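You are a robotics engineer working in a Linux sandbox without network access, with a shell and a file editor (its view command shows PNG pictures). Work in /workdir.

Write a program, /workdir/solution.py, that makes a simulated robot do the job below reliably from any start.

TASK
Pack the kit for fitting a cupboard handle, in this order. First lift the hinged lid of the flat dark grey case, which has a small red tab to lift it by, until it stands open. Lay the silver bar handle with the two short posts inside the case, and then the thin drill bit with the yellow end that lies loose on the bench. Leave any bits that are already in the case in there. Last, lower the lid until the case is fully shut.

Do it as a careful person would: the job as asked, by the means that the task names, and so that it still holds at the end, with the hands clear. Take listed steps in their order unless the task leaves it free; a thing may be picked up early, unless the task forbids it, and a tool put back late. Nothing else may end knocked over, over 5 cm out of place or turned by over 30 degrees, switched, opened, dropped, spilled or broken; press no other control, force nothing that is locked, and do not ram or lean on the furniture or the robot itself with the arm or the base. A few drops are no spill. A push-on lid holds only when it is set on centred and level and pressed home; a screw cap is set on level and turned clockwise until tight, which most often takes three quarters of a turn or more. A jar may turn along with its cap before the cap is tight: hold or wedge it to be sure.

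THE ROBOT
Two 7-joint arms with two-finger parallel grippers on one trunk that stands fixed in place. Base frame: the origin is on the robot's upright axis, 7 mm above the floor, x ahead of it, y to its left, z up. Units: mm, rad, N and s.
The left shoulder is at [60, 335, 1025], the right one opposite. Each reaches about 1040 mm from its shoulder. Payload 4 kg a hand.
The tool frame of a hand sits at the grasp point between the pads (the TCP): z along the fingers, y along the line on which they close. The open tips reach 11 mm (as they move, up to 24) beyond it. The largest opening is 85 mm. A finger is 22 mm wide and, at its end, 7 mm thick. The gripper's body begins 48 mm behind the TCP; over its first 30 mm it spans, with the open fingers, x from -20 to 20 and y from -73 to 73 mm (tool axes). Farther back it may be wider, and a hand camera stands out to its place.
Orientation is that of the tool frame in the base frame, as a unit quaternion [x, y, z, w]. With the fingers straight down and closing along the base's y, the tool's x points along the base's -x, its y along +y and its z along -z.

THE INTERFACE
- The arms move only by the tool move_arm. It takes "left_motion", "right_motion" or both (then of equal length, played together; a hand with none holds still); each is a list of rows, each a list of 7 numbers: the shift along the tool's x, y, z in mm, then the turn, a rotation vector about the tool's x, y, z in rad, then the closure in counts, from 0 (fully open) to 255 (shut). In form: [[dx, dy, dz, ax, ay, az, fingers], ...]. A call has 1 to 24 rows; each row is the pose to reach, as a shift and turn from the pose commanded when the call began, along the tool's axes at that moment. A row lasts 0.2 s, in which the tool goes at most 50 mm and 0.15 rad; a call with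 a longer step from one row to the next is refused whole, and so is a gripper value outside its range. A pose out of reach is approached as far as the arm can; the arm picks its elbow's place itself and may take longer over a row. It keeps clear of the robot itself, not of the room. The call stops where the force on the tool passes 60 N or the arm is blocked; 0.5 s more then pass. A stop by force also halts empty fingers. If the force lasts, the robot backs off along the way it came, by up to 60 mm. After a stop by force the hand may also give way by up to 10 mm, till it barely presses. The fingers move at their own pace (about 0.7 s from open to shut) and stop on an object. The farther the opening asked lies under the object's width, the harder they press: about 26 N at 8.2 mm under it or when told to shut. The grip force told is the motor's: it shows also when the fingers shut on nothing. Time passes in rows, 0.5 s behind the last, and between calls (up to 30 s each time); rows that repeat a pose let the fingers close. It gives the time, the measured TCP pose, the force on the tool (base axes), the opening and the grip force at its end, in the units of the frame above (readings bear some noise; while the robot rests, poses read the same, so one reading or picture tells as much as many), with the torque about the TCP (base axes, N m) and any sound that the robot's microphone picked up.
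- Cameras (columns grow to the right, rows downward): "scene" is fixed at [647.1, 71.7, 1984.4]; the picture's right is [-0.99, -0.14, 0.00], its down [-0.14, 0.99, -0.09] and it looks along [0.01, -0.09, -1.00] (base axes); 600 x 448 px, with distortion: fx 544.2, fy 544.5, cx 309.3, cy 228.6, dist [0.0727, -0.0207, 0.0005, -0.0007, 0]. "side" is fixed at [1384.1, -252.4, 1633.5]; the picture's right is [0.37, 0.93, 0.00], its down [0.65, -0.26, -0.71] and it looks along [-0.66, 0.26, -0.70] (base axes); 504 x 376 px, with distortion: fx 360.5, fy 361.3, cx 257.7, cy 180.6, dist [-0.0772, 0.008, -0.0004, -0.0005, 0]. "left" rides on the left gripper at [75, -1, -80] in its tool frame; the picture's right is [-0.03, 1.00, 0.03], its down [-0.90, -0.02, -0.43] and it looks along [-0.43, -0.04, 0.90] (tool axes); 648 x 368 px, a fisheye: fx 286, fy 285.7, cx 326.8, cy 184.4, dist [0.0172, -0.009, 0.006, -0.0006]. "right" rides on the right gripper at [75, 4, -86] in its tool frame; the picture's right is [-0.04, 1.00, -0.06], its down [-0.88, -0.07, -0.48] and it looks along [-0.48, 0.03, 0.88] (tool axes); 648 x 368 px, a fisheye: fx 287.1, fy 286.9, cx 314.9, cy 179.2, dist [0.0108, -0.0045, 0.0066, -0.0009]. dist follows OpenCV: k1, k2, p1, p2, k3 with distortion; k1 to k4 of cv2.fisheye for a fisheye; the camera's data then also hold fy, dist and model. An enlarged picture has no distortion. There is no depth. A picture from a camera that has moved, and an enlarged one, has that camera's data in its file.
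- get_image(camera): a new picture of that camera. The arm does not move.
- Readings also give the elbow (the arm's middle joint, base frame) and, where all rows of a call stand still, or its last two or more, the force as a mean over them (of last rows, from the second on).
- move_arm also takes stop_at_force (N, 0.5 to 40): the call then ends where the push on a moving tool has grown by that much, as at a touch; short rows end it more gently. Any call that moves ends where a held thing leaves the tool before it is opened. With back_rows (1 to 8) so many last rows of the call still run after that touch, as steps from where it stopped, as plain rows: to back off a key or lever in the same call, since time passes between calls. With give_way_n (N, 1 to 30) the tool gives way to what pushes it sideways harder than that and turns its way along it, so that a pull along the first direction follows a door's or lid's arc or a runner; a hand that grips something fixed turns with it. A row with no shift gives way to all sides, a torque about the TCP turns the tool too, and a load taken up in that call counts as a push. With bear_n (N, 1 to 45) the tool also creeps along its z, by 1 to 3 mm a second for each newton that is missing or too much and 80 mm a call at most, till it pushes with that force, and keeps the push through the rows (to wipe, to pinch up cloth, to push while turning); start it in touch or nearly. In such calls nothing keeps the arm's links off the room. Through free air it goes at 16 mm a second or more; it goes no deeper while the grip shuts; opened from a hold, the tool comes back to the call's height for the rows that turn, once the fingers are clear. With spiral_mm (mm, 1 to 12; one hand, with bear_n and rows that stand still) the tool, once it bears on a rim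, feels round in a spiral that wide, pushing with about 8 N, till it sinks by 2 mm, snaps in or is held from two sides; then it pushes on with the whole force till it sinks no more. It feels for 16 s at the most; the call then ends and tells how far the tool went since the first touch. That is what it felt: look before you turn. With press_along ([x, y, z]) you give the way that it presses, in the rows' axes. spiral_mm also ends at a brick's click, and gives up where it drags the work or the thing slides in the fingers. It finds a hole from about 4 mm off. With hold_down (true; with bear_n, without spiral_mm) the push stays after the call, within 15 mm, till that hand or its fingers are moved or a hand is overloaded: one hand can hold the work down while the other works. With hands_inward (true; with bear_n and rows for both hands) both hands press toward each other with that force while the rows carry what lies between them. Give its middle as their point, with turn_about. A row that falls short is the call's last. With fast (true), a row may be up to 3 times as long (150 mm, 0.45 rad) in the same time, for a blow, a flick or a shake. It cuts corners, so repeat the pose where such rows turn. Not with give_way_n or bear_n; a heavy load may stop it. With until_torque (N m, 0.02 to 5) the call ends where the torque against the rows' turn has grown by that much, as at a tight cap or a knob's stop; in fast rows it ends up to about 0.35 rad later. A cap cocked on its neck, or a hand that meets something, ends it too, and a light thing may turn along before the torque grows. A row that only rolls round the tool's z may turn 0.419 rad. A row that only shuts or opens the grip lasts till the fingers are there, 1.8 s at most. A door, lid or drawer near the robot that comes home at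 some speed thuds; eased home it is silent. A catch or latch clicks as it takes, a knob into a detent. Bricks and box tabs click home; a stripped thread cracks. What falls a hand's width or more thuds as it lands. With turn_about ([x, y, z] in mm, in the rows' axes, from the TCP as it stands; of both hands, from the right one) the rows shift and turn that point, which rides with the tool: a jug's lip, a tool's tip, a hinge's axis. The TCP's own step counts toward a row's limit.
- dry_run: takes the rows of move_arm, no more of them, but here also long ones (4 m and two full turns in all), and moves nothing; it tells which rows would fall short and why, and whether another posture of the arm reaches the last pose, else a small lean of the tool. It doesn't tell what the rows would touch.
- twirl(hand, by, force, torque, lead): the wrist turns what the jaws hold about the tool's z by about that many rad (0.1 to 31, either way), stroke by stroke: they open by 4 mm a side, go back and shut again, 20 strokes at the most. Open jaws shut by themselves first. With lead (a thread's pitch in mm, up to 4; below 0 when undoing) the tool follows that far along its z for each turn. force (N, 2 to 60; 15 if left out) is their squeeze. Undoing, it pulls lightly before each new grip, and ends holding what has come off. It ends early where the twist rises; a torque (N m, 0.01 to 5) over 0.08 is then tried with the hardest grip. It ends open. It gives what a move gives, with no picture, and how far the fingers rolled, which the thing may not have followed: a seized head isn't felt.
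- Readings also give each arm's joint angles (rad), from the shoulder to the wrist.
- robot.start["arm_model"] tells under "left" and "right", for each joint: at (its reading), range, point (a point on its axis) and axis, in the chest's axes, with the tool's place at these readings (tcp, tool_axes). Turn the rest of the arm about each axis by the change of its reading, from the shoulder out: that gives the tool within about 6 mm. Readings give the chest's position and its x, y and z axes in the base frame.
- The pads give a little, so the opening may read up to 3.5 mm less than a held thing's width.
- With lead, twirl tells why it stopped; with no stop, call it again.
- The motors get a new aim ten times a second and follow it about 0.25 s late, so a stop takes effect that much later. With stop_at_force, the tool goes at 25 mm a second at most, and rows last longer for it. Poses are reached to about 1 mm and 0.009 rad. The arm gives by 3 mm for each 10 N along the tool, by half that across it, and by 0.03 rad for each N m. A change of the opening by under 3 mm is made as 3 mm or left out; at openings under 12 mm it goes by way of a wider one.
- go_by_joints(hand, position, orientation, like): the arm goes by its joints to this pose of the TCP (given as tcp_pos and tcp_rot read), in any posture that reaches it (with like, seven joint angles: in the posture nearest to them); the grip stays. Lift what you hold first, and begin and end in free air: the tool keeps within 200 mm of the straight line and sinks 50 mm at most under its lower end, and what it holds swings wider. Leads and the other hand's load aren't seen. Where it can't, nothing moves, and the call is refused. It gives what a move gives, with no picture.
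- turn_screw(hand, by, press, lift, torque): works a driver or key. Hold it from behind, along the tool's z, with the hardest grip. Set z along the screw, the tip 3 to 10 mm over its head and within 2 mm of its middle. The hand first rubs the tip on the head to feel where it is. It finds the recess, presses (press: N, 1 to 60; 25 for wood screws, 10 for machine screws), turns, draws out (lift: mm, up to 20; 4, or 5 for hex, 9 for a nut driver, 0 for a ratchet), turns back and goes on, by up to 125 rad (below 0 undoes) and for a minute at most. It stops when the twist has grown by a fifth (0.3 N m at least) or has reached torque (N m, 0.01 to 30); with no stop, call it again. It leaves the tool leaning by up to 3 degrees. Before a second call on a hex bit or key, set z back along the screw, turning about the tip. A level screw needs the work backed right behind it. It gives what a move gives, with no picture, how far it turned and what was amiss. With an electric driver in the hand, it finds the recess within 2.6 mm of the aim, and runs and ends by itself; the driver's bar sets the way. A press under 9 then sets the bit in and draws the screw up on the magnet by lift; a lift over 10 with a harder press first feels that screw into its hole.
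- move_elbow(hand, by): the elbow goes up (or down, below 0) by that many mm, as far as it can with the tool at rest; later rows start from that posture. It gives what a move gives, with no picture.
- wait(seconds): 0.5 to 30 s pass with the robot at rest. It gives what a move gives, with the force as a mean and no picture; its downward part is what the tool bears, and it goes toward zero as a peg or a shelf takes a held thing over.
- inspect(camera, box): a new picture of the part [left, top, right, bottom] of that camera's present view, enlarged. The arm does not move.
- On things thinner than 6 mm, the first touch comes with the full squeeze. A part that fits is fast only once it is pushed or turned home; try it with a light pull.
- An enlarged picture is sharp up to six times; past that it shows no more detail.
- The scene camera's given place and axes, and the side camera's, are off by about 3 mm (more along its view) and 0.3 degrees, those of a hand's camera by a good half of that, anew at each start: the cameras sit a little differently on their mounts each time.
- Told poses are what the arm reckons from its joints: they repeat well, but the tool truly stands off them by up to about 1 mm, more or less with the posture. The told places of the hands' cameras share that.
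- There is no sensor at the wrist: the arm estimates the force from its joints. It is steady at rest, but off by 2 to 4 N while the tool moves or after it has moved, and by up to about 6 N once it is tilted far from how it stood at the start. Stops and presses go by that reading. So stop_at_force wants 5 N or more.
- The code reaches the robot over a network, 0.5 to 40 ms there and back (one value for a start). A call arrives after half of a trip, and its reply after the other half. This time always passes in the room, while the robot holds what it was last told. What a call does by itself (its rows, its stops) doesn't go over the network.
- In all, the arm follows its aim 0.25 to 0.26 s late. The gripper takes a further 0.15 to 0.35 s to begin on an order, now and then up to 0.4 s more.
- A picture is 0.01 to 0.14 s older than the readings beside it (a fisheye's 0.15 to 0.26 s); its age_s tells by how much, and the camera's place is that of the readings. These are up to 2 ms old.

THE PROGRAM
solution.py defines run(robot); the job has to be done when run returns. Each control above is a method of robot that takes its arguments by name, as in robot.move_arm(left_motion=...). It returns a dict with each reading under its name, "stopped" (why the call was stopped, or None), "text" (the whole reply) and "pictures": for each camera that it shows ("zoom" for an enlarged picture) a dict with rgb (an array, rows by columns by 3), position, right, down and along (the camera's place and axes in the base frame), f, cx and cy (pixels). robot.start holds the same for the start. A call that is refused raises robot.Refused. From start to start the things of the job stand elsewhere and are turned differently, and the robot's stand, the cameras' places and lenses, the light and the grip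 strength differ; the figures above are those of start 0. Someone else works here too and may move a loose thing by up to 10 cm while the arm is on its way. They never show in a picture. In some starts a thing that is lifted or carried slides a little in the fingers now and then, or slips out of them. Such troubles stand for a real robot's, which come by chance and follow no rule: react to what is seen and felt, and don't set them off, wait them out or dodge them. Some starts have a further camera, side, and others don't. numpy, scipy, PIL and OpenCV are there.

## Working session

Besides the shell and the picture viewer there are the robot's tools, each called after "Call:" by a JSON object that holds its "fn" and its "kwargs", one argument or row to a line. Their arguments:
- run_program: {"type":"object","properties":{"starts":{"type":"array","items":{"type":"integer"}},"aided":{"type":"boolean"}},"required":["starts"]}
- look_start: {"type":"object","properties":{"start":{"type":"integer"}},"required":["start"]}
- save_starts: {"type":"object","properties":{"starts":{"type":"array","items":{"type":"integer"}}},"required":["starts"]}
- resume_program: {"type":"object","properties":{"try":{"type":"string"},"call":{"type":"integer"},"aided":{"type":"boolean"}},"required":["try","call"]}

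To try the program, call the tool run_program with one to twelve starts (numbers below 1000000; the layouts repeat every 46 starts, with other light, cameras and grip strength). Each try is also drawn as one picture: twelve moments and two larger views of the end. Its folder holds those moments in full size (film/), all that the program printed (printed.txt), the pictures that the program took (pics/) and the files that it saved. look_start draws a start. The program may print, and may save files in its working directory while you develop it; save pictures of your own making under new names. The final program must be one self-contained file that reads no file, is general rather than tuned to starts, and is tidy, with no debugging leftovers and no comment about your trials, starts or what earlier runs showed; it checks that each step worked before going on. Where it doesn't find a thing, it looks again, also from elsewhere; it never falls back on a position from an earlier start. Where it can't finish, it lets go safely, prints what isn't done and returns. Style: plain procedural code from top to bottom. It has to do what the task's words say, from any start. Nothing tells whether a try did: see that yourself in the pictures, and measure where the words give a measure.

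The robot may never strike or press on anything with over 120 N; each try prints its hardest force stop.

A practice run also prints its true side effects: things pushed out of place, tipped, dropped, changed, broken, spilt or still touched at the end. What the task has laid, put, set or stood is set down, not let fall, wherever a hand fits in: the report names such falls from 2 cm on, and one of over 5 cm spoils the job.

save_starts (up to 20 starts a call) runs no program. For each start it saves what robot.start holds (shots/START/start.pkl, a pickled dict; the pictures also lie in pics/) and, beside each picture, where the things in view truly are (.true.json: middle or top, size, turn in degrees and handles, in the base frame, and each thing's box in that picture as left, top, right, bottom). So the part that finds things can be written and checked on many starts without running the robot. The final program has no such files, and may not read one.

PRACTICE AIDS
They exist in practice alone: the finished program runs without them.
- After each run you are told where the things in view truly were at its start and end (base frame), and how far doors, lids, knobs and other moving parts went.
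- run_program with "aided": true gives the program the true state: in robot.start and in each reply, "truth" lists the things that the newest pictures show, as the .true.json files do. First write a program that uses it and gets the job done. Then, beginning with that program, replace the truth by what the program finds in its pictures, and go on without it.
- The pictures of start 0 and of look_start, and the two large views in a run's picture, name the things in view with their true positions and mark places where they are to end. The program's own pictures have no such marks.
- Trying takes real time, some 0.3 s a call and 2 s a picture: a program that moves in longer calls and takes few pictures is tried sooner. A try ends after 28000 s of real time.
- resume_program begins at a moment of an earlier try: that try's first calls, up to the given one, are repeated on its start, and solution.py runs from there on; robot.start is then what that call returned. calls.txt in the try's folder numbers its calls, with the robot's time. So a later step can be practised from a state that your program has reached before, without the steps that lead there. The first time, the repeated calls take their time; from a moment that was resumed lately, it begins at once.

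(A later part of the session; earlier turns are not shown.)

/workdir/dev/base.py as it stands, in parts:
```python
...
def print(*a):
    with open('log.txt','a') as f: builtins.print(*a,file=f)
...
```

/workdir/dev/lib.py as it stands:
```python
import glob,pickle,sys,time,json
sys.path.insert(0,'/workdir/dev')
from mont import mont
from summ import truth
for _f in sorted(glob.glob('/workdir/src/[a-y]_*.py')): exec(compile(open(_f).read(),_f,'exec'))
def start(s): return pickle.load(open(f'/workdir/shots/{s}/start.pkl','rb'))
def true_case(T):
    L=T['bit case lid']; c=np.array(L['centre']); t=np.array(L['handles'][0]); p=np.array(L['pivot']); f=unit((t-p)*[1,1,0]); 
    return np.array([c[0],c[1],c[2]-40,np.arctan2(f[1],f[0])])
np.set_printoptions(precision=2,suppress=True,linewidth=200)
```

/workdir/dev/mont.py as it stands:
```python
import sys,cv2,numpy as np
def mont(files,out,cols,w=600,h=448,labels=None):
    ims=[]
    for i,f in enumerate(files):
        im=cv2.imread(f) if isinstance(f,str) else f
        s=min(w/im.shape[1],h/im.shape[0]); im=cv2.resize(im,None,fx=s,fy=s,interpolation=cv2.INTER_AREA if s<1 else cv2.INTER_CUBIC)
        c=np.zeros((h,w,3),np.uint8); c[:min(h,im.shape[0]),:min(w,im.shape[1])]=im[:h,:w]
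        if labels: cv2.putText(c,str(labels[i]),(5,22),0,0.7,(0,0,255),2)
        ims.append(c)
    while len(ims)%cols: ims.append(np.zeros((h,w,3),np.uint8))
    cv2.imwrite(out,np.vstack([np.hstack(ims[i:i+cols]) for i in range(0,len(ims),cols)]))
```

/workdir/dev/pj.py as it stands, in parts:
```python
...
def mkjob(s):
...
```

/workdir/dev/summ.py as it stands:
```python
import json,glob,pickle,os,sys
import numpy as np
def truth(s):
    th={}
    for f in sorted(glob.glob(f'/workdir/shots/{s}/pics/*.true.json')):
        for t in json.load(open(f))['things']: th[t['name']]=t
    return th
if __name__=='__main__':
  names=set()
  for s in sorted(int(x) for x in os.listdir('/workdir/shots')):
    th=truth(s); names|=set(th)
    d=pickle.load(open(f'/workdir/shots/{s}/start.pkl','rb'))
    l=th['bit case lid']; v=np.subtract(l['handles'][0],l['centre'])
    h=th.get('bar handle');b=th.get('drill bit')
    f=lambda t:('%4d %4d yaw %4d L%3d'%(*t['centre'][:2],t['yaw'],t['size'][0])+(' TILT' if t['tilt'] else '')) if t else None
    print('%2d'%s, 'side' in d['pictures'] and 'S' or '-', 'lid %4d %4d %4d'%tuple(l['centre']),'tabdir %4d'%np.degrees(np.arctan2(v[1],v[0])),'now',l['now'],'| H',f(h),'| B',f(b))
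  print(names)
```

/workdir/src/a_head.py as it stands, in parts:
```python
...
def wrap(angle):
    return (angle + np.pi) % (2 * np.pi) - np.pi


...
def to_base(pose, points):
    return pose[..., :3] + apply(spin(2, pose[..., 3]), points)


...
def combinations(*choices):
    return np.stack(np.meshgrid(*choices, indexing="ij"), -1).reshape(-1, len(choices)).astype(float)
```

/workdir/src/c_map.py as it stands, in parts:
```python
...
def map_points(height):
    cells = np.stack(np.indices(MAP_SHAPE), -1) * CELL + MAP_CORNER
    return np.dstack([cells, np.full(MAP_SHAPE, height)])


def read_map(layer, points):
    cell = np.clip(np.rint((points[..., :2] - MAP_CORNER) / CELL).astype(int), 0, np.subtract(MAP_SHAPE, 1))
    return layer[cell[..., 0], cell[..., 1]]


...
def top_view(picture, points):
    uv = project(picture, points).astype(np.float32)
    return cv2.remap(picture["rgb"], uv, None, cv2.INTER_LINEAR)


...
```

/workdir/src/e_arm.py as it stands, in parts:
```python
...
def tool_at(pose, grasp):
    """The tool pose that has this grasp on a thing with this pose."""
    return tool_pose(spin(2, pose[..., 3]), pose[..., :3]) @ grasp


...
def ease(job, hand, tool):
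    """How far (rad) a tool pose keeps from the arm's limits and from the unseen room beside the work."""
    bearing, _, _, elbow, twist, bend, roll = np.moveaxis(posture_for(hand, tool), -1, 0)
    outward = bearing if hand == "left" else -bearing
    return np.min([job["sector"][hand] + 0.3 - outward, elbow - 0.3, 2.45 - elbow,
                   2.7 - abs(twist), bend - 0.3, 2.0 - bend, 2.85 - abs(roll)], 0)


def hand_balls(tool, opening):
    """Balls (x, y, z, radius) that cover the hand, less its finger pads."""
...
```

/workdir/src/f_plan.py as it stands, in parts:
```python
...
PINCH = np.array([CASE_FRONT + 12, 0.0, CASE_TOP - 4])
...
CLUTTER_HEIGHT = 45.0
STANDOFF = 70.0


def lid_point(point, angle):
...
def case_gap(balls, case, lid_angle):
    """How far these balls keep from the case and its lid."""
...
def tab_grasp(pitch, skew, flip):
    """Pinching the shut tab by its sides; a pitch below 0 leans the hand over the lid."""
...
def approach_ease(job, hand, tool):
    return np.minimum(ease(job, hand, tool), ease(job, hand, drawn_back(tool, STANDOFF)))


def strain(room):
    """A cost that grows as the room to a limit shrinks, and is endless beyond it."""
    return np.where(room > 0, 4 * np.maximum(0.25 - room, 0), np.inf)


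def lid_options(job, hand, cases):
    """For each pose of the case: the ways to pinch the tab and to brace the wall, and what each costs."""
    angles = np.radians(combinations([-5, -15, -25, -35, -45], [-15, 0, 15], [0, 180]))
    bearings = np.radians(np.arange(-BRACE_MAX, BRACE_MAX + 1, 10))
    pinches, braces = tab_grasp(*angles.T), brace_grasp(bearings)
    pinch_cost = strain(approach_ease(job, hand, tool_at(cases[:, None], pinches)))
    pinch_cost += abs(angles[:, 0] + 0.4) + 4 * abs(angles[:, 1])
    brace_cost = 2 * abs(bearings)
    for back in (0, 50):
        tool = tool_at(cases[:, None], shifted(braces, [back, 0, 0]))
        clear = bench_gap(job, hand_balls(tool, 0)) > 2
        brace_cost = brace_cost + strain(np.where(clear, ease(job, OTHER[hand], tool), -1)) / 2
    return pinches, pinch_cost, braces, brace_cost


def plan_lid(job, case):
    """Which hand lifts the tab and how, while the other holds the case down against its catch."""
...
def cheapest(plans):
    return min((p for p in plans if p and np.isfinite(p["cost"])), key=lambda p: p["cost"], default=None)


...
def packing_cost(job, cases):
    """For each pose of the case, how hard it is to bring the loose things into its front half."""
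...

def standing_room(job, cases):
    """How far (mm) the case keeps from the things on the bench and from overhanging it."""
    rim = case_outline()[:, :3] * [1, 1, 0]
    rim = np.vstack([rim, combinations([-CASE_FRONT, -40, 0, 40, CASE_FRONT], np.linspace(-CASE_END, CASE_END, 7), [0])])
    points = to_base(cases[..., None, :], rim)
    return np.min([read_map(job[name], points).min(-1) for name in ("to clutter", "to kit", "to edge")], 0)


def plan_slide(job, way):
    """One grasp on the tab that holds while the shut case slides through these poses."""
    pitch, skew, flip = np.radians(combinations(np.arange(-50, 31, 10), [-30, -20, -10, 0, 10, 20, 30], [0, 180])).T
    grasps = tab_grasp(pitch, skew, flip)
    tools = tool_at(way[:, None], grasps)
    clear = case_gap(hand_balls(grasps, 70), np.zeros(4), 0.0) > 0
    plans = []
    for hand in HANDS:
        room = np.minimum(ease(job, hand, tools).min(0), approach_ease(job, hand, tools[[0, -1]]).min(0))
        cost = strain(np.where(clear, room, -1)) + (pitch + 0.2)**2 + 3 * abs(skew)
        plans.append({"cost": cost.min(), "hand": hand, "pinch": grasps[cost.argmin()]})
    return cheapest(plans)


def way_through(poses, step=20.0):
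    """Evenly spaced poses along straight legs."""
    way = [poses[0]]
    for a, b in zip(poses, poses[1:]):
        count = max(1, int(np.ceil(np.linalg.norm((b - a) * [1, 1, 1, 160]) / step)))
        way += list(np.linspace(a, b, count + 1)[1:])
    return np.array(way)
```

```bash
cd /workdir; python3 - <<'EOF'
s=open('src/f_plan.py').read()
s=s.replace("np.arange(-BRACE_MAX, BRACE_MAX + 1, 10)","np.arange(-30, 31, 10)")
s=s.replace("STANDOFF = 70.0\n","STANDOFF = 70.0\nCARRY_HEIGHT = 48.0\n")
i=s.index('def standing_room')
s=s[:i]+'''def standing_room(job, cases):
    """How far (mm) the case keeps from the things on the bench and from overhanging it."""
    spots = combinations(np.linspace(-CASE_FRONT, CASE_FRONT, 6), np.linspace(-CASE_END, CASE_END, 9), [0])
    spots = np.vstack([spots, combinations([CASE_FRONT + 25], [-35, 0, 35], [0])])
    room = np.min([job["to clutter"], job["to kit"], job["to edge"]], 0)
    return read_map(room, to_base(cases[..., None, :], spots)).min(-1)


def ways_between(start, goal, reach):
    """Ways of two straight legs, turning either way round, the shortest first; and their lengths."""
    detours = np.random.default_rng(0).uniform([-reach, -reach, 0, -0.5], [reach, reach, 0, 0.5], (50, 4))
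    detours[0] = 0
    turn = wrap(goal[3] - start[3])
    ways = []
    for whole in (turn, turn - np.copysign(2 * np.pi, turn)):
        end = np.r_[goal[:3], start[3] + whole]
        middles = (start + end) / 2 + detours * [1, 1, 1, whole]
        ways.append(np.concatenate([np.linspace(start, middles, 12, False), np.linspace(middles, end, 13)]))
    ways = np.concatenate(ways, 1).swapaxes(0, 1)
    lengths = np.linalg.norm(np.diff(ways, axis=1) * [1, 1, 1, 150], axis=-1).sum(1)
    return ways[np.argsort(lengths)], np.sort(lengths)


def plan_slide(job, way):
    """One grasp on the tab that holds while the shut case slides through these poses."""
    pitch, skew, flip = np.radians(combinations(np.arange(-40, 21, 10), [-15, -8, 0, 8, 15], [0, 180])).T
    grasps = tab_grasp(pitch, skew, flip)
    tools = tool_at(way[:, None], grasps)
    clear = case_gap(hand_balls(grasps, 70), np.zeros(4), 0.0) > 0
    plans = []
    for hand in HANDS:
        room = np.minimum(ease(job, hand, tools).min(0), approach_ease(job, hand, tools[[0, -1]]).min(0))
        cost = strain(np.where(clear, room, -1)) + 2 * (pitch + 0.15)**2 + 5 * abs(skew)
        plans.append({"cost": cost.min(), "hand": hand, "pinch": grasps[cost.argmin()], "way": way})
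    return cheapest(plans)


def plan_way(job, start, goal):
    """A way for the case that touches nothing, with a grasp that lasts along it."""
    ways, lengths = ways_between(start, goal, 120)
    wanted = np.minimum(standing_room(job, np.array([start, goal])), 24)[:, None]
    from_ends = np.linalg.norm((ways[:, None] - ways[:, [0, -1], None]) * [1, 1, 1, 150], axis=-1)
    short = np.minimum((wanted + 0.1 * from_ends).min(1), 24) - standing_room(job, ways)
    costs = lengths / 200 + 0.15 * np.maximum(short.max(1), 0) + np.where(short.max(1) > 10, np.inf, 0)
    for i in np.argsort(costs)[:4]:
        plan = np.isfinite(costs[i]) and plan_slide(job, ways[i])
        if plan:
            return {**plan, "cost": plan["cost"] + costs[i]}
    return None


def work_places(job):
    """Poses of the case on the free bench at which both hands can work on it, the best first."""
    here = job["case"]
    cases = here + combinations(np.arange(-480, 481, 24), np.arange(-600, 601, 24), [0], np.radians(np.arange(-180, 180, 12)))
    tabs = to_base(cases, PINCH)
    cases = cases[np.all([np.linalg.norm(tabs - SHOULDER[hand], axis=1) < 1000 for hand in HANDS], 0)]
    cases = cases[read_map(job["to edge"], cases) > CASE_FRONT]
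    cases = np.vstack([here, cases[standing_room(job, cases) > 22]])
    costs = []
    for hand in HANDS:
        _, pinch_cost, _, brace_cost = lid_options(job, hand, cases)
        costs.append(pinch_cost.min(1) + brace_cost.min(1))
    cost = np.min(costs, 0)
    cases, cost = cases[np.isfinite(cost)], cost[np.isfinite(cost)]
    packing = packing_cost(job, cases)
    travel = np.linalg.norm((cases - here) * [1, 1, 1, 150], axis=1)
    bound = cost + packing + travel / 200 + (travel > 0)
    return [(cases[i], packing[i], bound[i]) for i in np.argsort(bound)]


def plan_work_place(job):
    """Where to work on the case, and how to slide it there unless it can stay."""
    best = None
    for case, packing, bound in work_places(job)[:150]:
        if best and best["cost"] < bound + 0.3:
            break
        lid = plan_lid(job, case)
        move = lid and ({"cost": -1} if (case == job["case"]).all() else plan_way(job, job["case"], case))
        if move:
            best = cheapest([best, {**move, "cost": move["cost"] + 1 + lid["cost"] + packing, "parts": (move["cost"], lid["cost"], packing, lid['hand'])}])
    return best

'''
open('src/f_plan.py','w').write(s)
EOF
cat > dev/t.py <<'EOF'
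from pj import *
ims=[]
def draw(job,d,plan):
    T=job['case'];P=d['pictures']
    im=top_view(P['side'],map_points(T[2]))[...,::-1].copy(); im2=top_view(P['scene'],map_points(T[2]))[...,::-1]; m=im2.sum(-1)>0; im[m]=im2[m]
    if plan and 'way' in plan:
        for i,c in enumerate(plan['way']):
            if i%4: continue
            pts=to_base(c,np.array([[80,130,0],[80,25,0],[100,25,0],[100,-25,0],[80,-25,0],[80,-130,0],[-80,-130,0],[-80,130,0]]))
            cv2.polylines(im,[np.int32((pts[:,:2]-MAP_CORNER)/5)[:,::-1]],True,(255,0,0) if i==24 else (0,160,0),1)
    y=int((T[1]+1300)/5); y=np.clip(y,136,520-135)
    return np.ascontiguousarray(im[240:30:-1,y+135:y-135:-1])
if __name__=='__main__':
  for s in range(46):
    job,d=mkjob(s); t0=time.time()
    p=plan_work_place(job)
    print(s,job['case'][:2],int(np.degrees(job['case'][3])),p and (p.get('hand'),np.array(p['parts'][:3]),p['parts'][3],'way' in p and p['way'][-1]*[1,1,0,57.3]),round(time.time()-t0,1),flush=True)
    ims.append(draw(job,d,p))
  mont(ims,'dev/m0.png',7,280,217,labels=range(46))
EOF
cp dev/t.py dev/pw.py; time python3 dev/t.py
```

```text
0 [854. 122.] -141 ('left', array([2.21, 1.18, 8.61]), 'left', array([ 662.  ,  122.  ,    0.  , -117.14])) 3.8
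1 [698.  96.] 0 ('left', array([1.24, 0.5 , 0.  ]), 'right', array([602.  ,   0.  ,   0.  ,  71.01])) 5.2
2 [770.  91.] -68 ('left', array([1.89, 0.76, 0.43]), 'left', array([602.  , 115.  ,   0.  , -68.63])) 5.8
3 [673. 110.] 141 ('left', array([0.74, 0.45, 8.03]), 'right', array([601.  ,  86.  ,   0.  ,  93.35])) 4.3
4 [747. 216.] -87 ('left', array([1.04, 1.21, 0.12]), 'left', array([ 699.  ,  216.  ,    0.  , -111.01])) 6.4
5 [806.  60.] -178 ('left', array([1.46, 0.76, 0.06]), 'left', array([ 566.  ,  132.  ,    0.  , -178.69])) 4.4
6 [647.  54.] -21 ('left', array([0.79, 2.  , 0.06]), 'left', array([671.  ,  54.  ,   0.  , -69.26])) 4.6
7 [577. 354.] 115 ('left', array([1.17, 1.45, 0.18]), 'left', array([553.  , 282.  ,   0.  , 175.69])) 4.2
8 [658. 216.] 43 ('left', array([2.  , 0.66, 0.03]), 'left', array([538.  , 216.  ,   0.  , 187.14])) 4.0
9 [589. 168.] 24 ('left', array([1.27, 0.88, 8.  ]), 'left', array([565.  , 144.  ,   0.  , -71.81])) 4.3
10 [716. 255.] 163 ('left', array([0.87, 0.71, 0.03]), 'left', array([572.  , 183.  ,   0.  , 187.98])) 4.8
11 [900. 217.] -177 ('left', array([2.08, 1.04, 8.13]), 'left', array([ 588. ,  169. ,    0. , -165.7])) 4.2
12 [857. 186.] -20 ('left', array([2.25, 0.81, 8.  ]), 'left', array([617.  , 138.  ,   0.  , -68.33])) 6.1
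13 [856.  -9.] 171 ('right', array([2.19, 1.31, 0.06]), 'left', array([592.  , 159.  ,   0.  , 183.74])) 4.3
14 [875. 324.] -98 None 5.0
15 [718. 166.] -110 ('left', array([0.92, 0.54, 0.15]), 'left', array([646.  , 190.  ,   0.  , -86.64])) 5.5
16 [770. 127.] -113 ('right', array([0.99, 1.32, 0.03]), 'left', array([ 674.  ,  151.  ,    0.  , -113.29])) 5.7
17 [619.  82.] -104 (None, array([-1.  ,  1.84,  0.  ]), 'left', False) 2.1
18 [734. 269.] -66 ('left', array([0.89, 0.71, 0.58]), 'left', array([ 614.  ,  221.  ,    0.  , -102.11])) 4.1
19 [780. 218.] -169 ('left', array([1.14, 0.71, 0.03]), 'left', array([ 564.  ,  194.  ,    0.  , -181.35])) 5.4
20 [600. 361.] 10 ('left', array([1.13, 0.66, 0.12]), 'left', array([600., 313.,   0., -74.])) 4.1
21 [657. 136.] 9 ('left', array([1.39, 1.43, 0.03]), 'left', array([609.  , 136.  ,   0.  , -86.33])) 3.7
22 [779. 170.] -174 ('left', array([1.12, 0.71, 0.15]), 'left', array([ 563.  ,  170.  ,    0.  , -174.37])) 6.0
23 [756. 226.] 157 ('left', array([0.94, 0.72, 0.05]), 'left', array([588. , 226. ,   0. , 181.9])) 4.9
24 [ 663. -699.] 159 ('right', array([1.14, 0.71, 0.12]), 'right', array([ 615., -555.,    0.,  100.])) 5.6
25 [543. 354.] -178 ('left', array([0.34, 0.66, 8.  ]), 'left', array([ 543.  ,  378.  ,    0.  , -154.03])) 3.3
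26 [551. 269.] 89 ('left', array([1.37, 0.66, 8.  ]), 'left', array([551.  , 245.  ,   0.  , 185.68])) 5.6
27 [870. 118.] 14 None 6.5
28 [771. 306.] 77 ('left', array([2.52, 0.71, 8.12]), 'left', array([579.  , 234.  ,   0.  , 185.66])) 4.0
29 [664. 275.] -158 (None, array([-1.  ,  1.56,  0.48]), 'left', False) 2.5
30 [755. 169.] 156 ('left', array([0.97, 0.73, 0.13]), 'left', array([587.  , 217.  ,   0.  , 180.86])) 5.1
31 [847. 133.] 14 ('left', array([3.12, 0.86, 0.03]), 'left', array([607.  , 157.  ,   0.  , -69.97])) 6.6
32 [735.  94.] -100 ('right', array([1.16, 0.72, 0.23]), 'left', array([615.  , 142.  ,   0.  , -88.67])) 4.4
33 [778. 185.] -165 ('left', array([1.03, 0.72, 0.3 ]), 'left', array([ 586.  ,  209.  ,    0.  , -177.66])) 4.9
34 [815. 216.] 42 ('left', array([3.03, 1.  , 0.32]), 'left', array([599.  , 168.  ,   0.  , -89.35])) 5.8
35 [847. 276.] -169 ('left', array([1.31, 0.82, 0.12]), 'left', array([ 703.,  252.,    0., -110.])) 5.6
36 [630. 143.] 77 ('left', array([1.35, 0.66, 0.19]), 'left', array([534.  , 143.  ,   0.  , 173.99])) 3.9
37 [597. -21.] 117 ('left', array([1.07, 1.68, 0.  ]), 'right', array([597.  , -69.  ,   0.  , 177.62])) 3.8
38 [775. 171.] 66 ('left', array([2.76, 0.95, 0.94]), 'left', array([583.  , 243.  ,   0.  , 186.55])) 2.9
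39 [540. 408.] -105 (None, array([-1.  ,  0.81,  0.85]), 'left', False) 1.6
40 [510. 839.] 69 ('left', array([2.88, 2.6 , 0.1 ]), 'left', array([438.  , 671.  ,   0.  , 237.69])) 0.1
41 [733.  97.] 0 ('left', array([1.42, 1.22, 0.12]), 'left', array([613.,  49.,   0., -73.])) 5.0
42 [822.   1.] -39 ('left', array([3.39, 1.64, 0.06]), 'left', array([630.  ,  97.  ,   0.  , -75.13])) 5.8
43 [901. 109.] -50 None 4.3
44 [592. 284.] -81 (None, array([-1.  ,  1.19,  0.3 ]), 'left', False) 2.4
45 [602. 388.] -154 (None, array([-1.  ,  0.82,  0.52]), 'left', False) 2.1
real	3m33.480s
user	3m25.043s
sys	0m8.647s
```

View /workdir/dev/m0.png

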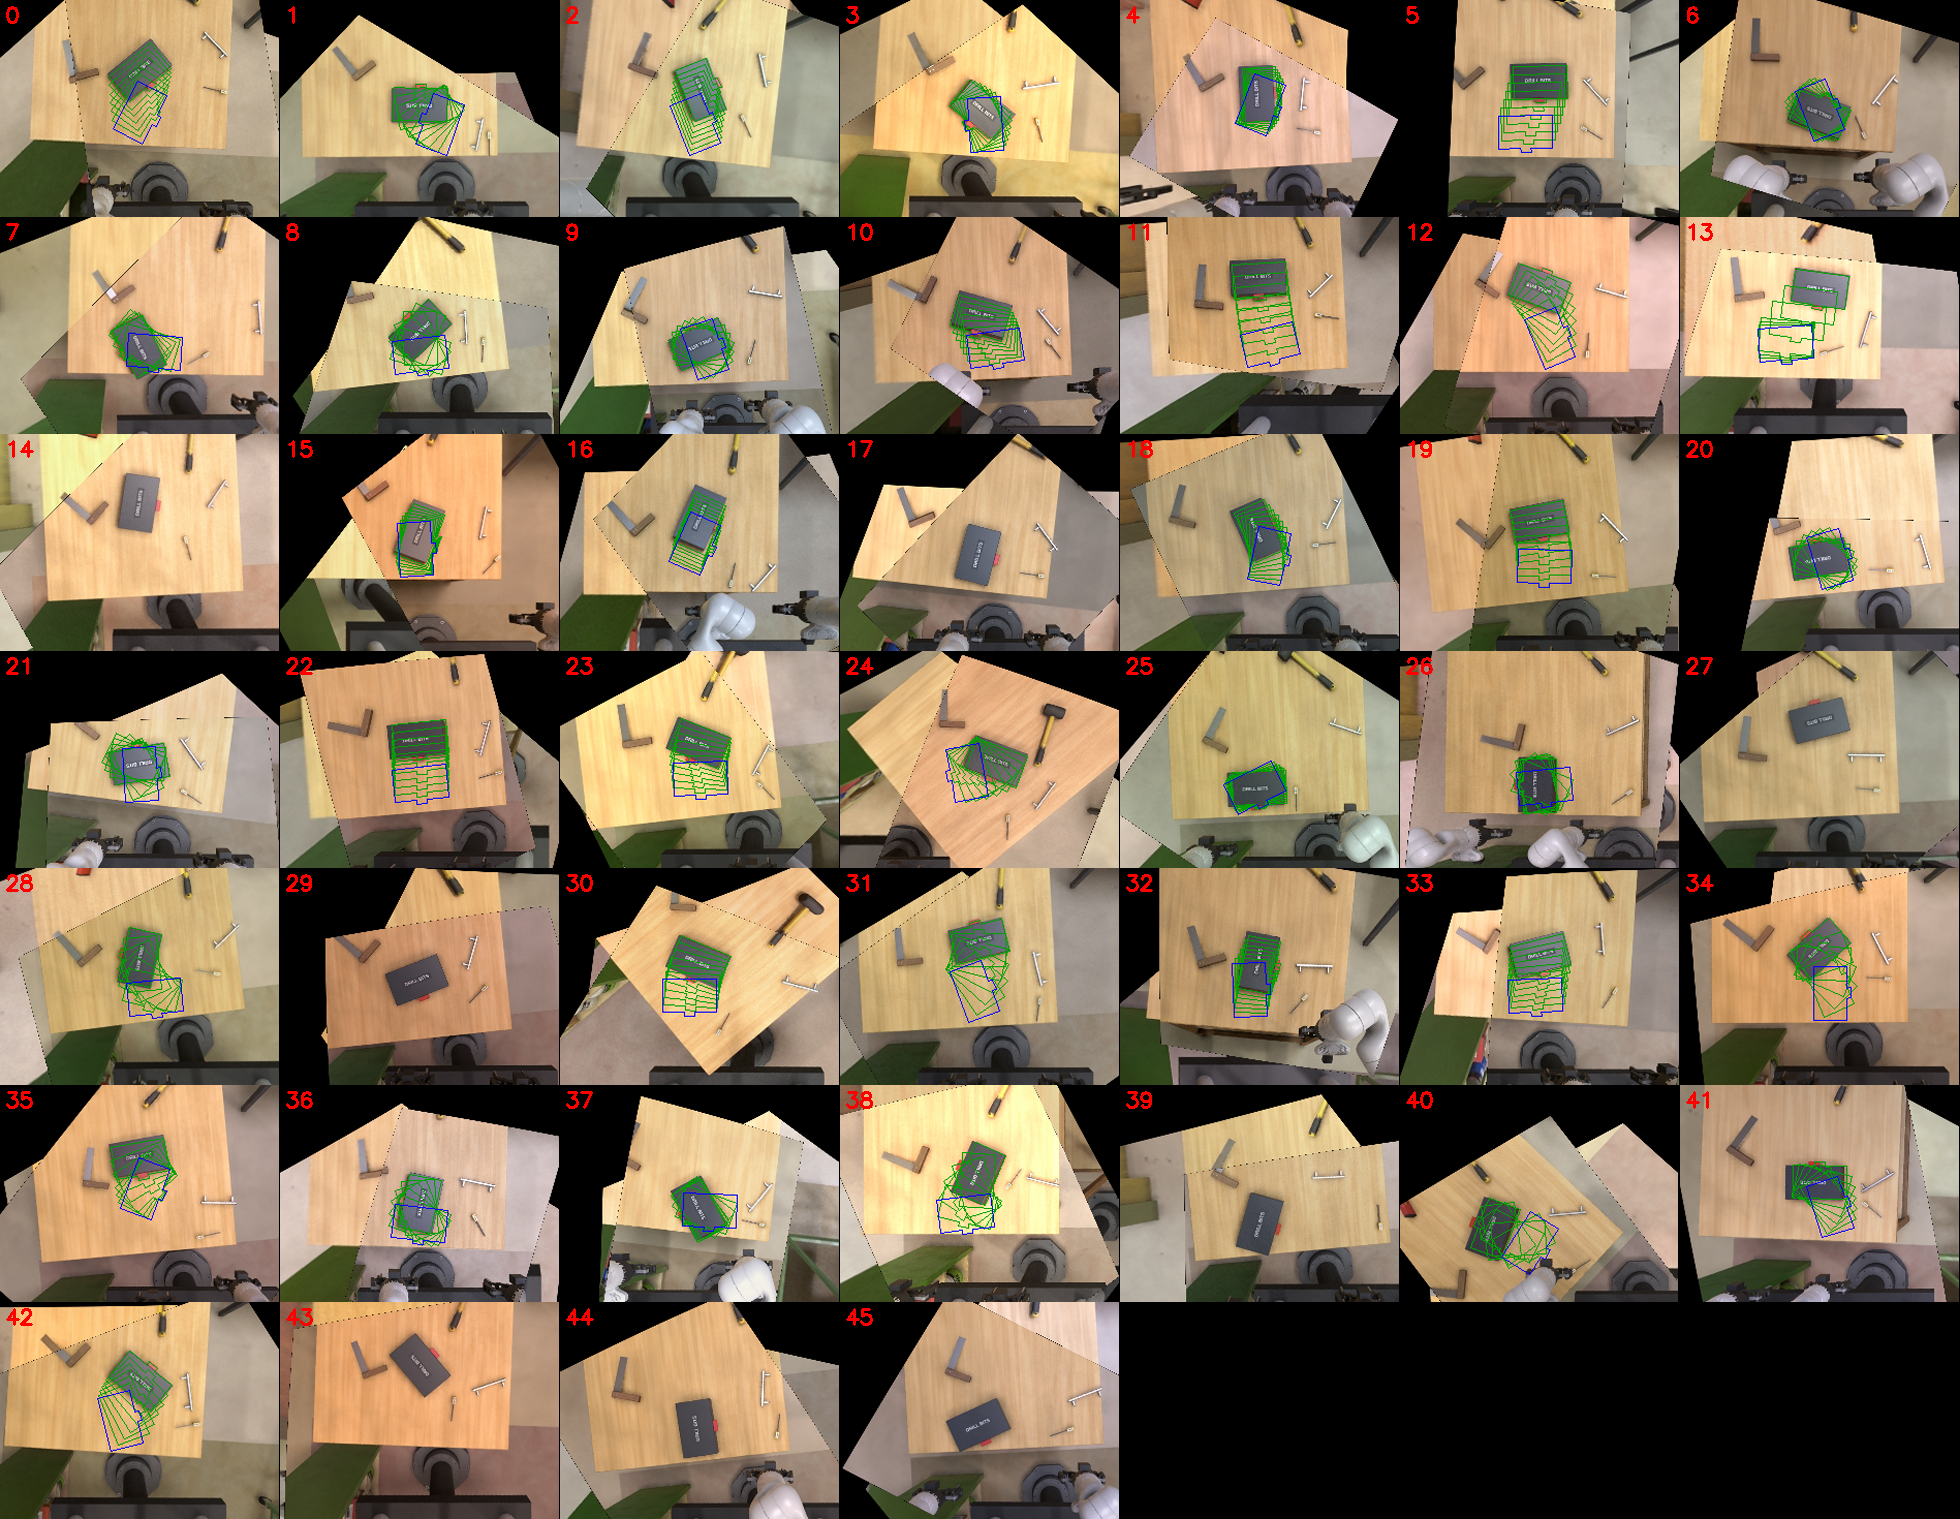

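```bash
cd /workdir; cat > dev/t.py <<'EOF'
from lib import *
ims=[];lab=[]
for n in ('bar handle','drill bit'):
  for s in range(0,42):
    d=start(s); T=truth(s); t=T[n]; p=np.array([*t['centre'],np.radians(t['yaw'])])
    g=combinations(np.arange(50,-50,-.75),np.arange(-110,110,.75),[0]).reshape(134,-1,3)[...,[1,0,2]]
    ims.append(top_view(d['pictures']['scene'],to_base(p,g))[...,::-1].copy()); lab.append(s)
mont(ims,'dev/m0.png',7,280,128,labels=lab)
EOF
python3 dev/t.py
```

```text
(no output)
```

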